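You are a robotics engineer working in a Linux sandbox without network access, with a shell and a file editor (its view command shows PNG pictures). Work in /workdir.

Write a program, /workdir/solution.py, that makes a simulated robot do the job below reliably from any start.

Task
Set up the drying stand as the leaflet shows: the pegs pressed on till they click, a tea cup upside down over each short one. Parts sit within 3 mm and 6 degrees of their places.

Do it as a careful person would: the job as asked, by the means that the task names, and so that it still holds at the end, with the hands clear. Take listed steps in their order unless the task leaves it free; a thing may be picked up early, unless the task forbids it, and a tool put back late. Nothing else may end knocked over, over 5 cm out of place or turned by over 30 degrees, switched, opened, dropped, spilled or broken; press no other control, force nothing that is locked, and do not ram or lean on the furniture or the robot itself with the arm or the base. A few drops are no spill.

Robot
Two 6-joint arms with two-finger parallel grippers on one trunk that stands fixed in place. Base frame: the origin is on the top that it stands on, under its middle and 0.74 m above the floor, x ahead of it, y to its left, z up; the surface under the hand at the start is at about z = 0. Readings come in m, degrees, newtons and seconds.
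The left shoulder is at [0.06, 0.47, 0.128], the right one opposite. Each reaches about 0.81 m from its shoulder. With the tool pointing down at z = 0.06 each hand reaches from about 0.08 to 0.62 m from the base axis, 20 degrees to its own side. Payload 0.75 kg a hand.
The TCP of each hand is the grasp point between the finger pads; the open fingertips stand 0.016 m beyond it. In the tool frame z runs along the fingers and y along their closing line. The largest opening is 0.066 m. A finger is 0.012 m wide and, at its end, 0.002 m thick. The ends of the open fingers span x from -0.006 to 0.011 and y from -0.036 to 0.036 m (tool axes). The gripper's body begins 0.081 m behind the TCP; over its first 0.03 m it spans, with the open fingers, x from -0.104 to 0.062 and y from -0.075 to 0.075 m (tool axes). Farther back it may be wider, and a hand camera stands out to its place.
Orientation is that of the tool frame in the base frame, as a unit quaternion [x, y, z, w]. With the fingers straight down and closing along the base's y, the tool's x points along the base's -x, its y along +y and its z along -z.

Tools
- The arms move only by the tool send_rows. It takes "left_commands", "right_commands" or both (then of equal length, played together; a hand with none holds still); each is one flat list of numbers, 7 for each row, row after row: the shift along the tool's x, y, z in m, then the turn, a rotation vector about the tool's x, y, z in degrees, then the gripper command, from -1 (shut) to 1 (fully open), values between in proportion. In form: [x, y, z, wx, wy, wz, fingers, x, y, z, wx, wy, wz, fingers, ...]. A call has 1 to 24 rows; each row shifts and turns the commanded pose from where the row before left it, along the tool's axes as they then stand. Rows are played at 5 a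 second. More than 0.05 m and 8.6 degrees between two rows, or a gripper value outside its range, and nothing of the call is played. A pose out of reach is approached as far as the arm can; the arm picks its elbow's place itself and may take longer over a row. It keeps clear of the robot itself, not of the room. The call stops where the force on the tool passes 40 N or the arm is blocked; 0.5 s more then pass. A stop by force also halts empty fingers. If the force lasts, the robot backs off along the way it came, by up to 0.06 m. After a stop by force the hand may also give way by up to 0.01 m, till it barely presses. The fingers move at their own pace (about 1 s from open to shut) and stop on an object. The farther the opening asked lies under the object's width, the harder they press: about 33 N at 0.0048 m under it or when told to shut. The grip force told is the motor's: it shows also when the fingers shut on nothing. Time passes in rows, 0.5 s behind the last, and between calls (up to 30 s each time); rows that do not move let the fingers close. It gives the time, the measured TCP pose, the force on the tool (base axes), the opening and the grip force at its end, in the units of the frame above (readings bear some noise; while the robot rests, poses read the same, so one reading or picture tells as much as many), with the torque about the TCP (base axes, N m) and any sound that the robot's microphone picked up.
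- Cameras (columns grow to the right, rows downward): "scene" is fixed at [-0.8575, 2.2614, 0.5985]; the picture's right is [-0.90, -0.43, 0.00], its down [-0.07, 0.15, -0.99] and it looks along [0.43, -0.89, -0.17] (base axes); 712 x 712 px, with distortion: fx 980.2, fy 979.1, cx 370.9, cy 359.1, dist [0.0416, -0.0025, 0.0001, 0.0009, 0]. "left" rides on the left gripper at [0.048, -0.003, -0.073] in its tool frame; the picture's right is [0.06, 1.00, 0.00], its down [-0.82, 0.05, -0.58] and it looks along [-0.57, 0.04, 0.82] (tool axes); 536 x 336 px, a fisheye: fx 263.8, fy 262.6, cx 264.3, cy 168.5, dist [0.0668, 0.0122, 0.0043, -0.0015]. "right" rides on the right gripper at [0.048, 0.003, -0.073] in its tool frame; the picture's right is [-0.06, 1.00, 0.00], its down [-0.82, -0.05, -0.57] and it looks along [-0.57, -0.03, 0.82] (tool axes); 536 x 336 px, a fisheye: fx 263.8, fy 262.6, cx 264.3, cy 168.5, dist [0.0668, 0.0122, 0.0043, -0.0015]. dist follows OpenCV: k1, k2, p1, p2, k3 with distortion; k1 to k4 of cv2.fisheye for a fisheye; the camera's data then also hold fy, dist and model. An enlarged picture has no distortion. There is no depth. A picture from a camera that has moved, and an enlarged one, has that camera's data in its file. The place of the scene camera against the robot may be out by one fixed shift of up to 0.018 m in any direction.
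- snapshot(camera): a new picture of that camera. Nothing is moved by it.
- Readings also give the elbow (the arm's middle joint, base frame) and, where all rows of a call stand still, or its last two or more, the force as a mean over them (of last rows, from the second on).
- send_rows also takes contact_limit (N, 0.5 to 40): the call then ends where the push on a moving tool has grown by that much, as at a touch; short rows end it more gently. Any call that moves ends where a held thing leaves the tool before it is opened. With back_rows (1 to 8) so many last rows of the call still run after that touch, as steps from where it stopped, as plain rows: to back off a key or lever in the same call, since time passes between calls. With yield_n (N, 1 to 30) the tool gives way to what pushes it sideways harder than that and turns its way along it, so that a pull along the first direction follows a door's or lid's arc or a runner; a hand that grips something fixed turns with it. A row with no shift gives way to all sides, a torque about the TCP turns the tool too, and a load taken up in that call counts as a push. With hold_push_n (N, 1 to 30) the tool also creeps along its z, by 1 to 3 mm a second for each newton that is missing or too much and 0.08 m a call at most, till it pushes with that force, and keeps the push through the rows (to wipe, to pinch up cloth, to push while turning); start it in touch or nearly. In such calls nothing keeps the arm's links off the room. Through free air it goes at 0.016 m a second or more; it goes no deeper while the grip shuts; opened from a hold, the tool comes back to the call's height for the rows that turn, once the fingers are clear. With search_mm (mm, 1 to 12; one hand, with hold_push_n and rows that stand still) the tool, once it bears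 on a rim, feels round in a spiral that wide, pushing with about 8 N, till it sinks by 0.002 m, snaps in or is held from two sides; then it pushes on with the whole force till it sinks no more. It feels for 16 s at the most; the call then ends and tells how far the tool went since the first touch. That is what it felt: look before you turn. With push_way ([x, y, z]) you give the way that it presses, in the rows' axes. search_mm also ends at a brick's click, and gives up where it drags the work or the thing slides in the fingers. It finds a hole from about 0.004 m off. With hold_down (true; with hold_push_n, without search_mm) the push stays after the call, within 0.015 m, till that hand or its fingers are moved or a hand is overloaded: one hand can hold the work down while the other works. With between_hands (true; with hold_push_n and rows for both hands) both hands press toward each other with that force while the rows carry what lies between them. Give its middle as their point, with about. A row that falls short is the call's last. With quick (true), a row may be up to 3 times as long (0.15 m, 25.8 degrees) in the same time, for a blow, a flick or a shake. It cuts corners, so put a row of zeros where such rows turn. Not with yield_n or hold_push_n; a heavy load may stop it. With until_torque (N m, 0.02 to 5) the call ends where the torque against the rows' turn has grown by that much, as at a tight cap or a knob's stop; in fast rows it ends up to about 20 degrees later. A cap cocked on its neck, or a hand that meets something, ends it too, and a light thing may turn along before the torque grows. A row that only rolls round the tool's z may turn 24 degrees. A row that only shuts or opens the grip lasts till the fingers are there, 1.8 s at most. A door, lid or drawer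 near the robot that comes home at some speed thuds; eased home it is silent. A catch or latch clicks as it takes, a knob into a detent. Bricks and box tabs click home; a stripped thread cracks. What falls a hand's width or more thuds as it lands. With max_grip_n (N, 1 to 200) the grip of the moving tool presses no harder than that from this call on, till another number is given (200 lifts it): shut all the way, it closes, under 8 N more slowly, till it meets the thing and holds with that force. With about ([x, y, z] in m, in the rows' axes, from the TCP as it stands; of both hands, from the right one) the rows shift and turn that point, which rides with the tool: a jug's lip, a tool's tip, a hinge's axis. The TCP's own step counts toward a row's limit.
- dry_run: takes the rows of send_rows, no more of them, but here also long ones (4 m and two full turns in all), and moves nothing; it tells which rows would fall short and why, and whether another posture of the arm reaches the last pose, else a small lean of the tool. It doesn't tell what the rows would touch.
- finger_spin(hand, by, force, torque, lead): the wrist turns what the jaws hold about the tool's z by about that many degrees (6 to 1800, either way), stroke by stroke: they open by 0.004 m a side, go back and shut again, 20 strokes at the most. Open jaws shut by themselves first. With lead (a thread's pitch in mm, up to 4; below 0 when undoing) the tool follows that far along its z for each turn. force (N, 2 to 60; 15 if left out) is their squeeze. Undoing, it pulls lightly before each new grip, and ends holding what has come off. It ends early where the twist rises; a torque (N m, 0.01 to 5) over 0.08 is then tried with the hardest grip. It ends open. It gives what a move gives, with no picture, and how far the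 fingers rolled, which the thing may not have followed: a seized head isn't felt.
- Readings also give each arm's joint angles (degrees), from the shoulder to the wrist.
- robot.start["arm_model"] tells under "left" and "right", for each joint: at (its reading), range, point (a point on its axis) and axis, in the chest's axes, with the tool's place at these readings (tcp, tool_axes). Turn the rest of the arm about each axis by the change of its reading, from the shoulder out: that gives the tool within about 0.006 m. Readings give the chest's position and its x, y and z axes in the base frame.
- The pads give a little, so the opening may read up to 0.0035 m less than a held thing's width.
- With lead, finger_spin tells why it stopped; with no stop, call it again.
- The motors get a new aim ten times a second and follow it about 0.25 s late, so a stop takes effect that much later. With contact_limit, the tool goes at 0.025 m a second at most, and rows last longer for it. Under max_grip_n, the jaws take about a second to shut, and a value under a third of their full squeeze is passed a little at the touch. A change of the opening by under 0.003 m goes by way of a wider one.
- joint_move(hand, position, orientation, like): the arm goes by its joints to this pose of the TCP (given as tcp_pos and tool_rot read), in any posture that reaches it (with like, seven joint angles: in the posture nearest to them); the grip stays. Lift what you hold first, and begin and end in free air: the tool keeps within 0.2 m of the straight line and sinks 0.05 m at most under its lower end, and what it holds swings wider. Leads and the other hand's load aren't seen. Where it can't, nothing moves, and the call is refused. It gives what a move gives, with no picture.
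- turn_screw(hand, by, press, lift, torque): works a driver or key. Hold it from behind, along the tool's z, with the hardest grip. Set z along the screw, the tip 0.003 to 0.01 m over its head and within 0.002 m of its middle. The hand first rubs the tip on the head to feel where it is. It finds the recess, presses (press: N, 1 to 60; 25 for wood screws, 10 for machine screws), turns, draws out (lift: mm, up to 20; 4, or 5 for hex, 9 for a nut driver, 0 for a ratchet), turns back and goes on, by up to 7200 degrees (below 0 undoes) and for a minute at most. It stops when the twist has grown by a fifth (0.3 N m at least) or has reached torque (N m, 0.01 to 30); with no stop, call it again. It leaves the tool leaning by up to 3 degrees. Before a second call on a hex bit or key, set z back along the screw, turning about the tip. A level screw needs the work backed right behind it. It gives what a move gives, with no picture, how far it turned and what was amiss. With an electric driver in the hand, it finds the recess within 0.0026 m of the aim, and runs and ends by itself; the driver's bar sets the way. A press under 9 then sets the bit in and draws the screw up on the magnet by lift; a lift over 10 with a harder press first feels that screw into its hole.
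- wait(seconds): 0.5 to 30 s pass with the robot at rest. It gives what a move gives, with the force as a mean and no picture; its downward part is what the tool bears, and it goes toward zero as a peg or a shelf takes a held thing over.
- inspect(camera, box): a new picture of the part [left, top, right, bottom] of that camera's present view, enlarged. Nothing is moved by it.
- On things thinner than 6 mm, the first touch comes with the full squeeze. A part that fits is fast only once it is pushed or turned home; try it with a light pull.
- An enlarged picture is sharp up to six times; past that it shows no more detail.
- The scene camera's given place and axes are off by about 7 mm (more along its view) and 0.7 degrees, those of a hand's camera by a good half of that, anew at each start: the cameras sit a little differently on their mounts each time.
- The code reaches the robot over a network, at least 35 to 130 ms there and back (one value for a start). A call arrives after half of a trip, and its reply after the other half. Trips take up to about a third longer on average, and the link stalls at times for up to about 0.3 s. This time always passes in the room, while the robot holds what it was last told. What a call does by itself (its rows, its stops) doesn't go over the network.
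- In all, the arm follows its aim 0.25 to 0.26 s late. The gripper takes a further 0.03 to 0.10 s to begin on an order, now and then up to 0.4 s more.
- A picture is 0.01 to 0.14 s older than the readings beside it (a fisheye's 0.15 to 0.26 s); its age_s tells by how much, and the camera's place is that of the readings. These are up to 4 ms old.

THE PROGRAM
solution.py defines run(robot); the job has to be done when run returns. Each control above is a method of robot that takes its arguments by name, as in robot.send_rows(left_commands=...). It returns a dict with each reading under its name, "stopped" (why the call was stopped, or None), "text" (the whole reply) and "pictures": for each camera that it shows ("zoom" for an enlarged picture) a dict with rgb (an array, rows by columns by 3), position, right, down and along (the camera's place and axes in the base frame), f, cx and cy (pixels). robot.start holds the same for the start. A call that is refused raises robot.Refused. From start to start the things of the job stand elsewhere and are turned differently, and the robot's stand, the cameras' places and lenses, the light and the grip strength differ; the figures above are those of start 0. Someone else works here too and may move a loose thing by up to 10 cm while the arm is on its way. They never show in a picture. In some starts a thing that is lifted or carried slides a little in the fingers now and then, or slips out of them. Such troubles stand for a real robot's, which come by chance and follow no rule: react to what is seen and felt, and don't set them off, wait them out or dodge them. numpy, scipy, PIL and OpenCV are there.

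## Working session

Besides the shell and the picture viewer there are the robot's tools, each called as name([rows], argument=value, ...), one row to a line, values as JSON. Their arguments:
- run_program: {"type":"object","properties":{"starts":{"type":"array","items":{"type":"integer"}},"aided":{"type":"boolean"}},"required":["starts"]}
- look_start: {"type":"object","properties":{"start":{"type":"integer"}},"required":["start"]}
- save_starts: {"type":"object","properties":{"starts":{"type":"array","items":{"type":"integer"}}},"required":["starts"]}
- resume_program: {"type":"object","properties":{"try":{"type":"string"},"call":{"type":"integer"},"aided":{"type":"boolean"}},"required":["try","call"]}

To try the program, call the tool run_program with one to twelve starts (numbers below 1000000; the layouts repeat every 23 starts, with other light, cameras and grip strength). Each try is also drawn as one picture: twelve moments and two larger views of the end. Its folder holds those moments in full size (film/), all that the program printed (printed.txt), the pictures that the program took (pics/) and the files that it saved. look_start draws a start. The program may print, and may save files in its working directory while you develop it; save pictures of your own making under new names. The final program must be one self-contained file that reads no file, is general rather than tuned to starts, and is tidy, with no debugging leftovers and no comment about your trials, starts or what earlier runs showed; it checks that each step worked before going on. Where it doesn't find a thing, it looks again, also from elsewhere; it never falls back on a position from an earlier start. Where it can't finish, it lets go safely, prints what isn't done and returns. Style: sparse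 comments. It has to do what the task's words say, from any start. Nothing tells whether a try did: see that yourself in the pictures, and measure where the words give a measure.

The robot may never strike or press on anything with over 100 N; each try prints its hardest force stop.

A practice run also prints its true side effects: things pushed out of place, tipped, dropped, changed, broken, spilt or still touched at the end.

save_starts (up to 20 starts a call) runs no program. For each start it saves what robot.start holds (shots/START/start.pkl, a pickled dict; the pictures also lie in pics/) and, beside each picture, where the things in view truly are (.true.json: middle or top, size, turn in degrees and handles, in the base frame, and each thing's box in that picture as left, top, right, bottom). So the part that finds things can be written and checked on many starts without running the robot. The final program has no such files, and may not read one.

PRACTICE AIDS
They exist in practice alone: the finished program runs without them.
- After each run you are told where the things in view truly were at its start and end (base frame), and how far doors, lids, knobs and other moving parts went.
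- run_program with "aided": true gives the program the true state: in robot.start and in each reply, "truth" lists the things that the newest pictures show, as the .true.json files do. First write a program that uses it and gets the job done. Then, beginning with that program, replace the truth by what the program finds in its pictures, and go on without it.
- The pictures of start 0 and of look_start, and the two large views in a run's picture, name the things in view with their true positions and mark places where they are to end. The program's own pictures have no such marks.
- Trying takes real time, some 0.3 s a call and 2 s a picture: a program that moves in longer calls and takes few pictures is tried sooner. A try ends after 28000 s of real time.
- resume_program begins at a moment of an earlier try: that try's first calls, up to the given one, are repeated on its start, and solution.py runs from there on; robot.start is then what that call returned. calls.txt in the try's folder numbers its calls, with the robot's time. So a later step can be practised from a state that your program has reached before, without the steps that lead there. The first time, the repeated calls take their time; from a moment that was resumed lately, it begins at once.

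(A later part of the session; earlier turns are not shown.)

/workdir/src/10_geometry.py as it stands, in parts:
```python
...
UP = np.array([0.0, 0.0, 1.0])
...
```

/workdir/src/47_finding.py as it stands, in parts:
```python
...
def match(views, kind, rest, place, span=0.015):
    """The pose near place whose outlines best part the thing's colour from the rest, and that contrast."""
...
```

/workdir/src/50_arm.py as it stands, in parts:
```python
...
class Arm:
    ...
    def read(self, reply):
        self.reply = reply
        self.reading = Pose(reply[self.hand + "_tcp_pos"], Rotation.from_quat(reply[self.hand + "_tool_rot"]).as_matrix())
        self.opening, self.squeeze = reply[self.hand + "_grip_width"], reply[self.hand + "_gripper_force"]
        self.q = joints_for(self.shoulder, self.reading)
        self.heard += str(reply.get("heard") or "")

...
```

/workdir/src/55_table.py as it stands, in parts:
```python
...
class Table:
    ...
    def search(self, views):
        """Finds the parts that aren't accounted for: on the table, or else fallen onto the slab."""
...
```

```bash
cd /workdir; cat src/70_job.py; cat dev/trace.py dev/log.py dev/topple.py
```

```text
# -------------------------------------------------------------------- the job

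# Where the hands look from: x, y, z, heading, lean, roll.
LOOKS = {
    "right": [(0.34, -0.42, 0.16, 80, 30, 0), (0.46, -0.35, 0.27, 60, 30, -15), (0.37, -0.2, 0.19, 140, -20, 15),
              (0.4, -0.18, 0.18, 160, 30, 0), (0.33, -0.01, 0.26, 90, 30, 0), (0.23, 0.01, 0.16, 10, 30, 15),
              (0.25, -0.13, 0.17, -20, 30, 15), (0.29, -0.07, 0.19, -50, -20, -15), (0.24, -0.12, 0.19, -70, -20, 0),
              (0.3, -0.32, 0.26, -60, 30, 0), (0.41, -0.28, 0.24, -90, -10, 0), (0.28, -0.46, 0.3, -100, -20, 0),
              (0.31, -0.52, 0.28, 0, -20, 0), (0.46, -0.51, 0.28, 90, -20, 0)],
    "left": [(0.31, 0.24, 0.26, 30, -10, 0), (0.27, 0.11, 0.26, 30, -20, 0), (0.22, 0.09, 0.23, 0, 30, 0),
             (0.19, 0.01, 0.23, -10, -10, -15), (0.38, 0.12, 0.24, -70, 30, 15), (0.41, 0.08, 0.25, -80, 30, -15),
             (0.37, 0.11, 0.24, -160, 30, 15), (0.33, 0.09, 0.22, 170, -20, -15), (0.21, 0.38, 0.28, -110, -20, 0),
             (0.42, 0.37, 0.28, -90, 0, 0)]}
LOOKS_AT_SLAB = 9
MORE_LOOKS = {
    "right": [(0.2, -0.27, 0.19, 150, -15, 0), (0.19, -0.14, 0.19, -150, -15, 0), (0.09, -0.25, 0.2, 110, -10, 0),
              (0.22, -0.3, 0.19, 0, 0, 0), (0.42, -0.52, 0.2, 0, 0, 0), (0.42, -0.46, 0.21, -70, 0, 0),
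              (0.3, -0.46, 0.21, -115, 0, 0)],
    "left": [(0.19, 0.14, 0.22, 150, -15, 0), (0.2, 0.25, 0.24, -150, -15, 0), (0.09, 0.24, 0.22, -110, -10, 0),
             (0.39, 0.11, 0.22, 0, 0, 0), (0.43, 0.2, 0.24, 30, 0, 0), (0.3, 0.2, 0.24, 90, -10, 0)]}
PARK = {"left": Pose((0.3, 0.45, 0.31), tool_axes(0)), "right": Pose((0.3, -0.48, 0.26), tool_axes(0))}
ORDER = (PEG, CUP, HOOP, HOLDER, DIVIDER, TALL_PEG)
SPARE_TRIES = 4


class Job:
    def __init__(self, robot):
        self.robot = robot
        self.arms = [Arm(robot, hand) for hand in HANDS]
        self.table, self.gains = Table(), {}
        self.tries = {kind: 2 * kind.count + SPARE_TRIES for kind in ORDER}
        self.just_surveyed = False

    def travel(self, arm, goal, carried=None, held=None):
        """Goes over everything on the table to a pose; an empty hand also over whatever may have been moved."""
        if not arm.synced:
            arm.sync()
        start, boxes = arm.tool, self.table.obstacles(carried)
        load = [held(carried.kind.points)] if carried else []
        gap = round(max(arm.opening, arm.gap) + 0.002, 3)

        def room(path, *more):
            return room_for(arm, [arm.kinematics.tool(q) for q in path], gap, np.vstack([boxes, *more]), load)
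        wanted = min(0.015, room([arm.q, arm.joints(goal)]) - 0.002)
        best = (-np.inf, None)
        for z in max(start.p[2], goal.p[2]) + np.arange(0, 0.26, 0.02):
            up, down = arm.at_height(start, z), arm.at_height(goal, z)
            rise = arm.line(start, up) if z > start.p[2] + 0.003 else []
            sink = arm.line(down, goal) if z > goal.p[2] + 0.001 else []
            swing = arm.swing(up, down)
            over = room(swing) - wanted if len(swing) <= 6 else room(swing[1:-1], *([] if carried else ANYTHING)) - 0.02
            score = min(over, room(rise[::2] + sink[::2]) - wanted)
            if score > best[0] + 0.001:
                best = (score, rise + swing + sink)
            if score >= 0:
                break
        arm.follow(best[1], still=2)
        off = arm.tool.minus(arm.kinematics.tool(best[1][-1]))
        if norm(off[:3]) > 0.02 or norm(off[3:]) > 3 * DEG:
            arm.halt("it ended off its path")

    def use(self, arm):
        """Parks the other arms."""
        for other in self.arms:
            if other is not arm and norm(other.tool.p - PARK[other.hand].p) > 0.03:
                self.travel(other, PARK[other.hand])

    def view(self, arm, picture, opening):
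        return HandView(picture, self.gains[arm.hand], arm.hand, arm.kinematics, arm.kinematics.joints_of(picture), opening)

    def look(self, arm):
        return self.view(arm, self.robot.snapshot(camera=arm.hand)["pictures"][arm.hand], arm.opening)

    def look_round(self, arm, looks):
        self.use(arm)
        arm.gap, boxes, pictures = FULL_OPENING, self.table.obstacles(), []
        for x, y, z, *angles in looks:
            tool = Pose((x, y, z), tool_axes(*np.multiply(angles, DEG)))
            if room_for(arm, [tool], FULL_OPENING, boxes) < 0.025:
                tool = arm.at_height(tool, z + 0.025)
            if room_for(arm, [tool], FULL_OPENING, boxes) > 0.005:
                self.travel(arm, tool)
                pictures.append(self.robot.snapshot(camera=arm.hand)["pictures"][arm.hand])
        if arm.hand not in self.gains:
            self.gains[arm.hand] = white_balance(pictures)
        return [self.view(arm, picture, FULL_OPENING) for picture in pictures]

    def survey(self):
        """Looks the whole table over, and from further places if something is still missing."""
        views = []
        for looks in (LOOKS, MORE_LOOKS):
            views += [view for arm in self.arms[::-1] for view in self.look_round(arm, looks[arm.hand])]
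            self.use(None)
            slab_seen = self.table.locate_slab(views, {arm.hand: arm.kinematics for arm in self.arms})
            if slab_seen:
                self.table.update(views)
                if not any(map(self.table.missing, KINDS)):
                    break
        if not slab_seen:
            raise Trouble("the slab was not seen well enough")
        self.just_surveyed = True

    def inspect(self):
        """Looks the stand over once more."""
        views = self.look_round(self.arms[1], LOOKS["right"][:LOOKS_AT_SLAB])
        for thing in self.table.things:
            if thing.place is not None and not self.table.confirm(views, thing):
                raise Trouble("a %s is out of its place" % thing.kind.name)

    def advance(self, kind):
        if not self.table.loose(kind):
            self.tries[kind] //= 3
            raise Trouble("a %s has not been found" % kind.name)
        thing, move, place = plan(self.arms, self.table, kind)
        self.use(move.arm)
        errand = Errand(self, thing, move)
        try:
            errand.pick()
            if place is None:
                errand.set_down(move.target)
            else:
                errand.put(place)
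        except Trouble:
            errand.give_up()
            raise

    def work(self):
        tries = self.tries
        surveyed = inspected = False
        for _ in range(sum(tries.values()) + SPARE_TRIES):
            try:
                if not surveyed:
                    self.survey()
                surveyed = True
                kind = next((k for k in ORDER if self.table.vacant(k) and tries[k]), None)
                if kind:
                    tries[kind], inspected = tries[kind] - 1, False
                    self.advance(kind)
                elif inspected:
                    return
                else:
                    inspected = True
                    self.inspect()
            except Trouble as trouble:
                print("Looking again:", trouble)
                surveyed = False


def run(robot):
    job = Job(robot)
    job.work()
    with suppress(Trouble):
        job.use(None)
    undone = ["%d x %s" % (kind.count - len(job.table.filled(kind)), kind.name)
              for kind in ORDER if len(job.table.filled(kind)) < kind.count]
    print("Not in place: " + ", ".join(undone) if undone else "The drying stand is set up.")


import pickle as _pk
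def show(d): return np.round(np.asarray(d)*([1e3]*3+[1/DEG]*3),1)
def _wrap(owner,name,before=None,after=None):
    f=getattr(owner,name) if owner else globals()[name]
    def g(*a,**k):
        if before: before(*a,**k)
        r=f(*a,**k)
        if after: after(r,*a,**k)
        return r
    if owner: setattr(owner,name,g)
    else: globals()[name]=g
_G={'goal':None,'tag':'','job':None,'n':0}
def _goal(tag):
    def b(arm,held,goal,*a,**k): _G['goal']=(held,goal); _G['tag']=tag; _step(arm)
    return b
def _nogoal(*a,**k): _G['goal']=None
def _step(arm):
    if _G['goal']:
        held,goal=_G['goal']; jac=arm.jacobian((arm.tool*held).p); lag=(sum(sag_and_play(arm.q))+arm.trim)[1]
        print('  ',_G['tag'],show((arm.tool*held).minus(goal)),'%.1f N'%((arm.aim[1]-arm.q[1]-lag)/(-jac[2,1]/STIFFNESS[1])),arm.reply.get('heard') or '')
def _sent(r,arm,*a,**k):
    _step(arm)
    if arm.reply.get('heard') and not _G['goal']: print(' HEARD',arm.reply['heard'],arm.reply['time_s'])
_wrap(Arm,'align',_goal('align'),_nogoal); _wrap(Arm,'lower',_goal('lower'),_nogoal); _wrap(Arm,'send',None,_sent)
_wrap(Arm,'sync',_nogoal)
_wrap(Arm,'fingers',None,lambda r,arm,gap: print(' fingers %.3f -> %.4f'%(gap,arm.opening)))
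_wrap(Job,'travel',None,lambda r,job,arm,goal,*a: print('  travel',arm.hand,show(arm.tool.minus(goal)),arm.reply['time_s']))
def _fit(r,views,pieces,material,prior,info,*a):
    if len(views)==1:
        v=views[0]
        with open('rec.pkl','ab') as f: _pk.dump((material,pieces,(prior.p,prior.R),(r[0].p,r[0].R),r[2],v.hand,v.q,v.opening),f)
        _G.setdefault('fits',[]).append(tuple(r[2][0].tolist()))
def _m0(e): _G['fits']=[]; _G['held']=e.held
def _m1(r,e):
    m=Pose(UP*e.grip.height); print(' inhand',show((e.held*m).minus(_G['held']*m)),str(_G['fits']).replace(', ','/').replace(')/(',' '),e.arm.opening)
_wrap(Errand,'measure',_m0,_m1)
_wrap(None,'fit_part',None,_fit)
_wrap(Table,'refit',None,lambda r,tb,views,t: print(' refit',t.kind.name,t.place,len(views),show(r[0].minus(t.pose)),'%.2f %d'%r[1:]))
_wrap(None,'plan',None,lambda r,*a: print(' PLAN',r[0].kind.name,r[1].arm.hand,'cost %.1f lean %.0f turn %.0f'%(r[1].cost,r[1].lean/DEG,r[1].grip.turn/DEG),np.round(r[0].pose.p,3),'tilt %.0f'%(r[0].pose.tilt/DEG),'->',r[2],np.round(r[1].target.p,3),'%.0f'%(r[1].target.tilt/DEG),r[1].arm.reply['time_s']))
_wrap(Errand,'enter',None,lambda r,e,seat: print(' entered' if r else 'MISSED '+e.kind.name,show((e.arm.tool*e.held).minus(seat)),e.arm.heard))
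def _tracked(r,view,camera,*a):
    if _G.get('sm'): print(' slab marks',r[2],'of',(view.visible(view.lens(camera.inv()(RIMS)),4)&(np.linalg.norm(RIMS-camera.p,axis=1)<0.35)).sum(),show(r[0].minus(camera)))
_wrap(None,'track_slab',None,_tracked)
_wrap(Table,'sight_slab',lambda *a:_G.update(sm=1),lambda r,*a:(_G.update(sm=0),print('  slab error',np.round(r[0][:2]*1e3,1),r[1])))
_wrap(Job,'__init__',lambda job,r:_G.update(job=job))
def _state(*a):
    job=_G['job']; tb=job.table
    if tb.slab is None: return
    s=dict(gains=job.gains,slab=(tb.slab.p,tb.slab.R),room=tb.room,foreign=tb.foreign,stand=tb.stand,things=[(t.kind.name,t.pose.p,t.pose.R,t.place) for t in tb.things],time=max(a.reply['time_s'] for a in job.arms),**{a.hand:a.kinematics.errors for a in job.arms})
    _pk.dump(s,open('state.pkl','wb'))
    with open('states.pkl','ab') as f: _pk.dump(s,f)
_wrap(Table,'update',_state,lambda r,tb,*a:(_state(),print(' SURVEY',[(t.kind.name[:5],t.place,*np.round(t.pose.p[:2],3).tolist()) for t in tb.things])))
_wrap(Job,'inspect',_state)
_wrap(Errand,'give_up',lambda e:(_nogoal(),_state(),print(' GIVE UP',e.arm.reply['time_s'],np.round(e.arm.tool.p,3),e.arm.opening,e.arm.reply['text'][:300].replace('\n',' '))))
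_wrap(None,'examine',None,lambda r,views,kind,rests,place: r[0]>0.3 and kind is CUP and print(' examine %.2f'%r[0],np.round(r[1](kind.core),3),'tilt %.0f'%(r[1].tilt/DEG)))


import pickle as _pickle, time as _time
class Recorder:
    def __init__(s, robot):
        s._r=robot; s.start=robot.start; s.Refused=robot.Refused; s._f=open('log.pkl','wb'); s._put('start',{},robot.start)
    def _put(s,name,kw,reply):
        _pickle.dump((name,kw,reply),s._f); s._f.flush()
    def __getattr__(s,name):
        def call(**kw):
            try: r=getattr(s._r,name)(**kw)
            except s.Refused as e:
                s._put(name,kw,str(e)); print('REFUSED',name,e); raise
            s._put(name,kw,r); return r
        return call
_run=run
def run(robot):
    import sys, contextlib, traceback
    t=_time.time()
    with open('trace.txt','w',buffering=1) as f, contextlib.redirect_stdout(f):
        try: _run(Recorder(robot))
        except BaseException: traceback.print_exc(file=f); raise
    print(''.join(l for l in open('trace.txt') if not l.startswith(' '))[-700:].strip())
    import resource; print('real %.0f s, cpu %.0f s, %d MB'%(_time.time()-t,_time.process_time(),resource.getrusage(0).ru_maxrss/1000))


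ORDER = (PEG, CUP)
def _topple(job, thing, tilt, rng, drop=0.0):
    boxes=job.table.obstacles(thing)
    sources=stances(job.arms,CUP,thing.pose,boxes,leans=np.arange(-210,211,10)*DEG); sources={k:s for k,s in sources.items() if s[0]<6}
    spots=[s for s in free_spots(boxes,8) if s[1]<0.05]
    best=cheapest([])
    for _ in range(12):
        spot=spots[rng.integers(len(spots))]; yaw=rng.random()*6.28
        turns=[standing(*spot,yaw,drop)*tipped(CUP,s*tilt) for s in (1,-1)]
        move=best_move(sources,{k:stance(*k,turns,boxes) for k in sources})
        best=cheapest([best,move])
        if best.cost<8: break
    print('TOPPLE %.0f cost %.1f'%(tilt/DEG,best.cost), '' if best.cost>=NO_WAY else np.round(best.target(CUP.core),3))
    if best.cost>=NO_WAY: return
    job.use(best.arm); e=Errand(job,thing,best)
    try: e.pick(); e.set_down(best.target)
    except Trouble as t:
        print('topple trouble',t); e.give_up(); return False
    return True
_work=Job.work
def _twork(job):
    job.survey(); rng=np.random.default_rng(int(abs(job.table.slab.p[0])*1e6))
    cups=job.table.loose(CUP)[:3]
    for i,c in enumerate(cups):
        job.just_surveyed=True
        ok=_topple(job,c,(70,95,95)[i]*DEG,rng,0.02*(i==1))
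        if i==2 and ok: job.just_surveyed=True; _topple(job,c,170*DEG,rng)
    for c in cups: job.table.things.remove(c)
    _work(job)
Job.work=_twork
```

```bash
cd /workdir; sed -n 420,445p runs/027_start146/trace.txt; grep -n "" runs/027_start146/calls.txt | sed -n 1,5p; awk '$0 ~ /55[0-9]\.|56[0-9]\.|57[0-9]\./' runs/027_start146/calls.txt | head -30; grep -h "left the tool\|slipped\|shifted in\|not between" runs/*/printed.txt | sort | uniq -c | sort -rn | head -30
```

```text
 refit hoop 3 1 [-0.3 -0.2  0.1 -0.  -0.   0.2] 0.87 140
 slab marks 108 of 40 [-0.5 -1.   0.1  0.1  0.   0. ]
  slab error [0.6 0.7] True
 PLAN spoon holder right cost 1.6 lean 0 turn 0 [ 0.581 -0.355 -0.   ] tilt 0 -> 0 [ 0.347 -0.116  0.02 ] 0 554.0
  travel left [-0.3 -1.5  0.8  0.  -0.2 -0.2] 686.4
  travel right [ 0.   0.7  0.7 -0.3  0.2  0.2] 694.8
 refit spoon holder None 1 [-0.7 -0.1 -0.   0.   0.  -0.1] 0.99 140
   align [ 0.2 -1.3  2.4 -0.2 -0.  -0.1] 0.3 N 
   align [ 0.  -0.9  0.8 -0.2 -0.  -0.1] -0.1 N 
 fingers 0.000 -> 0.0550
 GIVE UP 701.6 [ 0.578 -0.353  0.113] 0.0 time_s: 701.6 left_tcp_pos: [0.3024, 0.4402, 0.3117] left_tool_rot: [-0.032, 0.999, -0.033, 0.013] left_contact_force: [-1.3, -1.2, -1.0] left_mean force: [5.8, -0.43, 2.89] left_wrist_torque: [0.09, -0.01, 0.06] left_grip_width: 0.0663 left_gripper_force: 0.0 left_joint angles: [4.0, -20.8, 0.0, 95
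 fingers 0.066 -> 0.0659
Looking again: the right arm didn't get there: stopped in row 1 (right hand): the held thing left the tool; the commanded pose is now the measured one
  travel right [-0.7 -1.1  0.4  0.2  0.1  0.4] 710.6
  travel right [-0.3  0.9  1.1  0.   0.1  0.2] 714.6
  travel right [-0.2  0.5  0.7  0.  -0.   0.2] 721.2
  travel right [ 0.3 -1.5 -1.6 -0.1  0.3 -0.3] 724.9
  travel right [-0.2 -0.6  0.4  0.1  0.1  0. ] 729.7
  travel right [-2.4  1.3 -1.4  0.2 -0.1  0.1] 735.0
  travel right [ 0.1  1.1 -0.5  0.3  0.1 -0.1] 738.7
  travel right [-0.7 -0.5 -0.4  0.4 -0.   0.4] 742.9
  travel right [-0.6  0.1  1.2  0.1  0.  -0. ] 745.8
  travel right [-0.1 -0.   1.1  0.4 -0.3 -0.3] 749.8
  travel right [-0.6 -0.2  0.8  0.  -0.1  0. ] 753.4
  travel right [ 0.7 -0.4  0.7 -0.1 -0.1  0.1] 757.5
  travel right [-0.2  0.4  0.3 -0.1 -0.   0.1] 768.9
1:1 0.8 s joint_move
2:2 4.4 s send_rows
3:3 5.1 s joint_move
4:4 10.5 s send_rows
5:5 11.9 s send_rows
278 552.2 s send_rows
279 554.0 s send_rows
280 559.4 s send_rows
281 560.4 s send_rows
282 560.4 s snapshot
283 562.2 s send_rows
284 563.7 s send_rows
285 565.0 s send_rows
286 570.6 s send_rows
287 573.2 s send_rows
288 573.2 s snapshot
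289 574.5 s send_rows
290 575.4 s send_rows
291 576.4 s send_rows
292 577.5 s send_rows
293 578.4 s send_rows
294 579.4 s send_rows
      6 Looking again: the right arm was stopped: stopped in row 3 (right hand): the held thing left the tool; the commanded pose is now the measured one
      5 Looking again: the short peg is not between the fingers
      3 Looking again: the right arm was stopped: stopped in row 8 (right hand): the held thing left the tool; the commanded pose is now the measured one
      2 Looking again: the right arm was stopped: stopped in row 1 (right hand): the held thing left the tool; the commanded pose is now the measured one
      2 Looking again: the right arm didn't get there: stopped in row 8 (right hand): the held thing left the tool; the commanded pose is now the measured one
      1 Looking again: the right arm was stopped: stopped in row 9 (right hand): the held thing left the tool; the commanded pose is now the measured one
      1 Looking again: the right arm was stopped: stopped in row 4 (right hand): the held thing left the tool; the commanded pose is now the measured one
      1 Looking again: the right arm was stopped: stopped in row 21 (right hand): the held thing left the tool; the commanded pose is now the measured one
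      1 Looking again: the right arm was stopped: stopped in row 14 (right hand): the held thing left the tool; the commanded pose is now the measured one
      1 Looking again: the right arm didn't get there: stopped in row 1 (right hand): the held thing left the tool; the commanded pose is now the measured one
      1 Looking again: the hoop has shifted in the hand
      1 Looking again: the cup slipped as it was lifted
      1 Looking again: the cup is not between the fingers
```

```bash
cd /workdir; for d in runs/01[4-9]* runs/02*; do f=$d/trace.txt; [ -f $f ] || continue; grep -n -B8 "left the tool\|slipped\|shifted in\|not between" $f | grep "PLAN\|left the tool\|slipped\|shifted in\|not between" | sed "s|^|$d |" | cut -c1-220; done | head -70; ls runs/*/log.pkl 2>/dev/null | wc -l; ls -la runs/*/log.pkl | head -40; df -h /workdir | tail -1
```

```text
runs/014_start46 500:Looking again: the hoop has shifted in the hand
runs/014_start47 219- PLAN cup right cost 0.1 lean 12 turn 0 [ 0.435 -0.079  0.02 ] tilt 0 -> 1 [ 0.437 -0.078  0.02 ] 404.3
runs/014_start47 227:Looking again: the right arm was stopped: stopped in row 3 (right hand): the held thing left the tool; the commanded pose is now the measured one
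runs/014_start56 200:Looking again: the right arm was stopped: stopped in row 3 (right hand): the held thing left the tool; the commanded pose is now the measured one
runs/015_start47 144:Looking again: the right arm was stopped: stopped in row 3 (right hand): the held thing left the tool; the commanded pose is now the measured one
runs/015_start54 112:Looking again: the right arm was stopped: stopped in row 3 (right hand): the held thing left the tool; the commanded pose is now the measured one
runs/015_start54 268- PLAN cup right cost 0.0 lean 0 turn 0 [ 0.438 -0.302 -0.   ] tilt 0 -> 3 [ 0.436 -0.188  0.02 ] 521.9
runs/015_start54 276:Looking again: the right arm was stopped: stopped in row 3 (right hand): the held thing left the tool; the commanded pose is now the measured one
runs/015_start54 363- PLAN cup right cost 0.0 lean 0 turn 0 [ 0.438 -0.307 -0.   ] tilt 0 -> 3 [ 0.436 -0.188  0.02 ] 612.8
runs/015_start54 371:Looking again: the cup is not between the fingers
runs/015_start57 89- PLAN short peg right cost 0.0 lean 0 turn 0 [ 0.086 -0.275  0.   ] tilt 0 -> 3 [ 0.442 -0.32   0.02 ] 240.3
runs/015_start57 97:Looking again: the short peg is not between the fingers
runs/015_start66 139:Looking again: the right arm was stopped: stopped in row 3 (right hand): the held thing left the tool; the commanded pose is now the measured one
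runs/016_start75 117- PLAN cup right cost 3.3 lean 35 turn 0 [ 0.259 -0.334  0.   ] tilt 0 -> 0 [0.414 0.089 0.02 ] 287.1
runs/016_start75 125:Looking again: the right arm was stopped: stopped in row 9 (right hand): the held thing left the tool; the commanded pose is now the measured one
runs/016_start78 61:Looking again: the short peg is not between the fingers
runs/016_start80 132- PLAN cup right cost 0.0 lean 0 turn 0 [ 0.538 -0.466  0.   ] tilt 0 -> 1 [ 0.433 -0.164  0.02 ] 288.0
runs/016_start80 139:Looking again: the right arm was stopped: stopped in row 21 (right hand): the held thing left the tool; the commanded pose is now the measured one
runs/017_start83 57:Looking again: the short peg is not between the fingers
runs/017_start92 171:Looking again: the right arm was stopped: stopped in row 8 (right hand): the held thing left the tool; the commanded pose is now the measured one
runs/017_start93 194- PLAN cup right cost 0.0 lean 0 turn 0 [ 0.454 -0.432  0.   ] tilt 0 -> 2 [ 0.439 -0.156  0.02 ] 393.1
runs/017_start93 202:Looking again: the right arm was stopped: stopped in row 14 (right hand): the held thing left the tool; the commanded pose is now the measured one
runs/018_start9 325- PLAN cup right cost 0.2 lean 12 turn 0 [ 0.361 -0.36  -0.   ] tilt 0 -> 1 [ 0.418 -0.067  0.02 ] 0 613.3
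runs/018_start9 333:Looking again: the right arm was stopped: stopped in row 1 (right hand): the held thing left the tool; the commanded pose is now the measured one
runs/019_start98 92- PLAN short peg right cost 0.0 lean 0 turn 0 [ 0.183 -0.155  0.   ] tilt 0 -> 3 [ 0.43  -0.145  0.02 ] 0 250.5
runs/019_start98 99:Looking again: the short peg is not between the fingers
runs/020_start108 270:Looking again: the right arm was stopped: stopped in row 8 (right hand): the held thing left the tool; the commanded pose is now the measured one
runs/020_start108 419- PLAN cup right cost 0.0 lean 0 turn 0 [ 0.311 -0.407 -0.   ] tilt 0 -> 3 [ 0.405 -0.248  0.02 ] 0 688.1
runs/020_start108 426:Looking again: the right arm was stopped: stopped in row 4 (right hand): the held thing left the tool; the commanded pose is now the measured one
runs/024_start78 220:Looking again: the right arm didn't get there: stopped in row 8 (right hand): the held thing left the tool; the commanded pose is now the measured one
runs/027_start132 248:Looking again: the right arm didn't get there: stopped in row 8 (right hand): the held thing left the tool; the commanded pose is now the measured one
runs/027_start146 432:Looking again: the right arm didn't get there: stopped in row 1 (right hand): the held thing left the tool; the commanded pose is now the measured one
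28
-rw-r--r-- 1 agent agent  6392179 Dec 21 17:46 runs/005_start1/log.pkl
-rw-r--r-- 1 agent agent 30358423 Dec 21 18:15 runs/007_start1/log.pkl
-rw-r--r-- 1 agent agent 15687990 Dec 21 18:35 runs/008_start0/log.pkl
-rw-r--r-- 1 agent agent 15683939 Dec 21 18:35 runs/008_start2/log.pkl
-rw-r--r-- 1 agent agent 15685015 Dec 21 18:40 runs/009_start1/log.pkl
-rw-r--r-- 1 agent agent 15682890 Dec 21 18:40 runs/009_start10/log.pkl
-rw-r--r-- 1 agent agent 15682928 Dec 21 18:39 runs/009_start11/log.pkl
-rw-r--r-- 1 agent agent 15685825 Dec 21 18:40 runs/009_start12/log.pkl
-rw-r--r-- 1 agent agent 15687753 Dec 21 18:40 runs/009_start3/log.pkl
-rw-r--r-- 1 agent agent 15685333 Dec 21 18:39 runs/009_start4/log.pkl
-rw-r--r-- 1 agent agent 15684874 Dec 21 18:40 runs/009_start5/log.pkl
-rw-r--r-- 1 agent agent 15685878 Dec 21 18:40 runs/009_start6/log.pkl
-rw-r--r-- 1 agent agent 15685447 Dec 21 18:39 runs/009_start7/log.pkl
-rw-r--r-- 1 agent agent 15687890 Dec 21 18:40 runs/009_start8/log.pkl
-rw-r--r-- 1 agent agent 15685856 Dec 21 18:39 runs/009_start9/log.pkl
-rw-r--r-- 1 agent agent 15682852 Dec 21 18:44 runs/010_start13/log.pkl
-rw-r--r-- 1 agent agent 15687947 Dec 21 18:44 runs/010_start14/log.pkl
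-rw-r--r-- 1 agent agent 15687955 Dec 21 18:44 runs/010_start15/log.pkl
-rw-r--r-- 1 agent agent 15683148 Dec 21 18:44 runs/010_start16/log.pkl
-rw-r--r-- 1 agent agent 15686134 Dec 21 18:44 runs/010_start17/log.pkl
-rw-r--r-- 1 agent agent 15682773 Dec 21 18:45 runs/010_start18/log.pkl
-rw-r--r-- 1 agent agent 15683844 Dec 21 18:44 runs/010_start19/log.pkl
-rw-r--r-- 1 agent agent 15684713 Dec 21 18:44 runs/010_start20/log.pkl
-rw-r--r-- 1 agent agent 15683748 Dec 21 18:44 runs/010_start21/log.pkl
-rw-r--r-- 1 agent agent 15687451 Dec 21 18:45 runs/010_start22/log.pkl
-rw-r--r-- 1 agent agent 35529954 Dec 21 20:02 runs/011_start13/log.pkl
-rw-r--r-- 1 agent agent 37386231 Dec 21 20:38 runs/012_start13/log.pkl
-rw-r--r-- 1 agent agent 32855408 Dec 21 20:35 runs/012_start4/log.pkl
/dev/vda        252G  2.3G   79G   3% /
```

```bash
cd /workdir; awk '$2>690 && $2<712' runs/027_start146/calls.txt; cat > t74.py <<'E'
import glob,re
tot={}
for f in sorted(glob.glob('runs/0[12]*/trace.txt')):
    L=open(f).read().split('\n'); plan=None
    for i,l in enumerate(L):
        if l.startswith(' PLAN'):
            plan=l; k=re.match(r' PLAN (.*?) (left|right)',l); 
            if k: tot[k[1]]=tot.get(k[1],0)+1
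        if l.startswith('Looking again') and re.search('left the tool|slipped|shifted in|not between',l):
            g=[x for x in L[max(i-30,0):i] if x.startswith(' GIVE UP')]
            nxt=next((x for x in L[i:] if x.startswith(' PLAN')),'')
            print(f.split('/')[1],plan[5:75],'|',g[-1][8:50] if g else '','|',re.sub('.*stopped in ','',l)[:30],'=>',nxt[5:85])
print(tot)
E
python t74.py; python - <<'E'
import json,glob
for f in sorted(glob.glob('/workdir/shots/1/pics/*.true.json'))[:1]:
    for t in json.load(open(f)) if isinstance(json.load(open(f)),list) else json.load(open(f)).get('things',[]):
        if 'holder' in str(t): print(t)
E
```

```text
364 691.8 s send_rows
365 694.8 s send_rows
366 694.8 s snapshot
367 696.6 s send_rows
368 697.6 s send_rows
369 699.1 s send_rows
370 700.9 s send_rows
371 701.6 s send_rows
372 703.2 s send_rows
373 704.0 s joint_move
374 705.3 s send_rows
375 710.6 s send_rows
376 710.6 s snapshot
014_start46  hoop left cost 6.4 lean -28 turn 0 [ 0.534  0.037 -0.   ] tilt 0 -> 3 |  820.8 [ 0.323 -0.027  0.132] 0.0039 time_ | Looking again: the hoop has sh =>  hoop left cost 6.1 lean -28 turn 0 [ 0.534  0.039 -0.   ] tilt 0 -> 3 [ 0.327 -
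014_start47  cup right cost 0.1 lean 12 turn 0 [ 0.435 -0.079  0.02 ] tilt 0 -> 1  |  416.1 [ 0.434 -0.079  0.099] 0.0 time_s:  | row 3 (right hand): the held t =>  cup right cost 0.1 lean 12 turn 0 [ 0.435 -0.08   0.02 ] tilt 0 -> 1 [ 0.437 -0
014_start56  cup right cost 0.2 lean 12 turn 0 [ 0.411 -0.332  0.   ] tilt 0 -> 1  |  411.9 [ 0.415 -0.333  0.078] 0.0 time_s:  | row 3 (right hand): the held t =>  cup right cost 0.2 lean 12 turn 0 [ 0.464 -0.432 -0.   ] tilt 0 -> 1 [ 0.435 -0
015_start47  cup right cost 0.9 lean -15 turn 0 [ 0.339 -0.364  0.   ] tilt 0 -> 0 |  306.8 [ 0.345 -0.36   0.093] 0.0002 time_ | row 3 (right hand): the held t =>  cup right cost 0.9 lean -15 turn 0 [ 0.339 -0.365 -0.   ] tilt 0 -> 0 [0.435 0.
015_start54  cup right cost 2.0 lean -28 turn 0 [ 0.396 -0.418  0.   ] tilt 0 -> 0 |  286.6 [ 0.403 -0.419  0.075] 0.0 time_s:  | row 3 (right hand): the held t =>  cup right cost 2.0 lean -28 turn 0 [ 0.397 -0.415 -0.   ] tilt 0 -> 0 [0.439 0.
015_start54  cup right cost 0.0 lean 0 turn 0 [ 0.438 -0.302 -0.   ] tilt 0 -> 3 [ |  533.7 [ 0.437 -0.301  0.078] 0.0001 time_ | row 3 (right hand): the held t =>  cup right cost 0.0 lean 0 turn 0 [ 0.438 -0.307 -0.   ] tilt 0 -> 3 [ 0.436 -0.
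015_start54  cup right cost 0.0 lean 0 turn 0 [ 0.438 -0.307 -0.   ] tilt 0 -> 3 [ |  678.0 [ 0.435 -0.187  0.141] 0.0 time_s:  | Looking again: the cup is not  =>  hoop left cost 1.1 lean -15 turn 90 [ 0.407  0.3   -0.   ] tilt 0 -> 0 [ 0.348 
015_start57  short peg right cost 0.0 lean 0 turn 0 [ 0.086 -0.275  0.   ] tilt 0  |  252.9 [ 0.089 -0.275  0.039] 0.0001 time_ | Looking again: the short peg i =>  short peg right cost 0.0 lean 0 turn 0 [ 0.174 -0.271  0.   ] tilt 0 -> 3 [ 0.4
015_start66  cup right cost 0.0 lean 0 turn 0 [ 0.343 -0.495  0.   ] tilt 0 -> 1 [ |  313.3 [ 0.344 -0.5    0.097] 0.0002 time_ | row 3 (right hand): the held t =>  cup right cost 0.0 lean 0 turn 0 [ 0.342 -0.495 -0.   ] tilt 0 -> 1 [ 0.396 -0.
016_start75  cup right cost 3.3 lean 35 turn 0 [ 0.259 -0.334  0.   ] tilt 0 -> 0  |  312.2 [ 0.27  -0.308  0.147] 0.0002 time_ | row 9 (right hand): the held t =>  cup right cost 3.3 lean 35 turn 0 [ 0.241 -0.351  0.   ] tilt 0 -> 0 [0.414 0.0
016_start78  short peg right cost 0.2 lean 12 turn 0 [ 0.157 -0.263  0.   ] tilt 0 |  199.1 [ 0.157 -0.261  0.04 ] 0.0001 time_ | Looking again: the short peg i =>  short peg right cost 0.2 lean 12 turn 0 [ 0.099 -0.268  0.   ] tilt 0 -> 1 [ 0.
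016_start80  cup right cost 0.0 lean 0 turn 0 [ 0.538 -0.466  0.   ] tilt 0 -> 1 [ |  315.6 [ 0.439 -0.171  0.19 ] 0.0 time_s:  | row 21 (right hand): the held  =>  cup right cost 0.0 lean 0 turn 0 [ 0.308 -0.416 -0.   ] tilt 0 -> 1 [ 0.433 -0.
017_start83  short peg right cost 0.0 lean 0 turn 0 [ 0.171 -0.31   0.   ] tilt 0  |  193.8 [ 0.173 -0.312  0.04 ] 0.0001 time_ | Looking again: the short peg i =>  short peg right cost 0.0 lean 0 turn 0 [ 0.201 -0.223  0.   ] tilt 0 -> 1 [ 0.4
017_start92  cup right cost 0.0 lean 0 turn 0 [ 0.348 -0.38   0.   ] tilt 0 -> 1 [ |  354.1 [ 0.373 -0.355  0.133] 0.0001 time_ | row 8 (right hand): the held t =>  cup right cost 0.0 lean 0 turn 0 [ 0.483 -0.495 -0.   ] tilt 0 -> 1 [ 0.423 -0.
017_start93  cup right cost 0.0 lean 0 turn 0 [ 0.454 -0.432  0.   ] tilt 0 -> 2 [ |  411.6 [ 0.458 -0.201  0.126] 0.0 time_s:  | row 14 (right hand): the held  =>  cup right cost 0.0 lean 0 turn 0 [ 0.476 -0.323  0.   ] tilt 0 -> 2 [ 0.439 -0.
018_start9  cup right cost 0.2 lean 12 turn 0 [ 0.361 -0.36  -0.   ] tilt 0 -> 1  |  627.3 [ 0.362 -0.358  0.08 ] 0.0 time_s:  | row 1 (right hand): the held t =>  cup right cost 0.2 lean 12 turn 0 [ 0.361 -0.358 -0.   ] tilt 0 -> 1 [ 0.418 -0
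019_start98  short peg right cost 0.0 lean 0 turn 0 [ 0.183 -0.155  0.   ] tilt 0  |  261.5 [ 0.18  -0.155  0.039] 0.0 time_s:  | Looking again: the short peg i =>  short peg right cost 0.0 lean 0 turn 0 [ 0.22  -0.082  0.   ] tilt 0 -> 3 [ 0.4
020_start108  cup right cost 0.0 lean 0 turn 0 [ 0.43  -0.406 -0.   ] tilt 0 -> 2 [ |  462.6 [ 0.432 -0.398  0.133] 0.0002 time_ | row 8 (right hand): the held t =>  cup right cost 0.3 lean 12 turn 0 [ 0.385 -0.017  0.02 ] tilt 0 -> 0 [ 0.387 -0
020_start108  cup right cost 0.0 lean 0 turn 0 [ 0.311 -0.407 -0.   ] tilt 0 -> 3 [ |  708.1 [ 0.31  -0.409  0.082] 0.0 time_s:  | row 4 (right hand): the held t =>  cup right cost 0.0 lean 0 turn 0 [ 0.31  -0.406 -0.   ] tilt 0 -> 3 [ 0.405 -0.
024_start78  cup right cost 0.0 lean 0 turn 0 [ 0.34  -0.413  0.   ] tilt 0 -> 2 [ |  405.0 [ 0.355 -0.404  0.132] 0.0 time_s:  | row 8 (right hand): the held t =>  cup right cost 0.0 lean 0 turn 0 [ 0.349 -0.32  -0.   ] tilt 0 -> 2 [ 0.421 -0.
027_start132  cup right cost 0.1 lean 12 turn 0 [ 0.347 -0.304 -0.   ] tilt 0 -> 1  |  453.2 [ 0.378 -0.265  0.139] 0.0 time_s:  | row 8 (right hand): the held t =>  cup right cost 0.2 lean 12 turn 0 [ 0.441 -0.301 -0.   ] tilt 0 -> 1 [ 0.44  -0
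027_start146  spoon holder right cost 1.6 lean 0 turn 0 [ 0.581 -0.355 -0.   ] tilt |  701.6 [ 0.578 -0.353  0.113] 0.0 time_s:  | row 1 (right hand): the held t =>  tall peg right cost 0.0 lean 0 turn 0 [ 0.106 -0.264 -0.001] tilt 0 -> 0 [ 0.34
{'short peg': 483, 'cup': 566, 'hoop': 451, 'spoon holder': 109, 'divider': 106, 'tall peg': 108}
{'name': 'spoon holder', 'centre': [0.308, -0.579, 0.035], 'size': [0.056, 0.07, 0.07], 'yaw': -42.0, 'tilt': 0, 'foot_top_z': [0.0, 0.07]}
```

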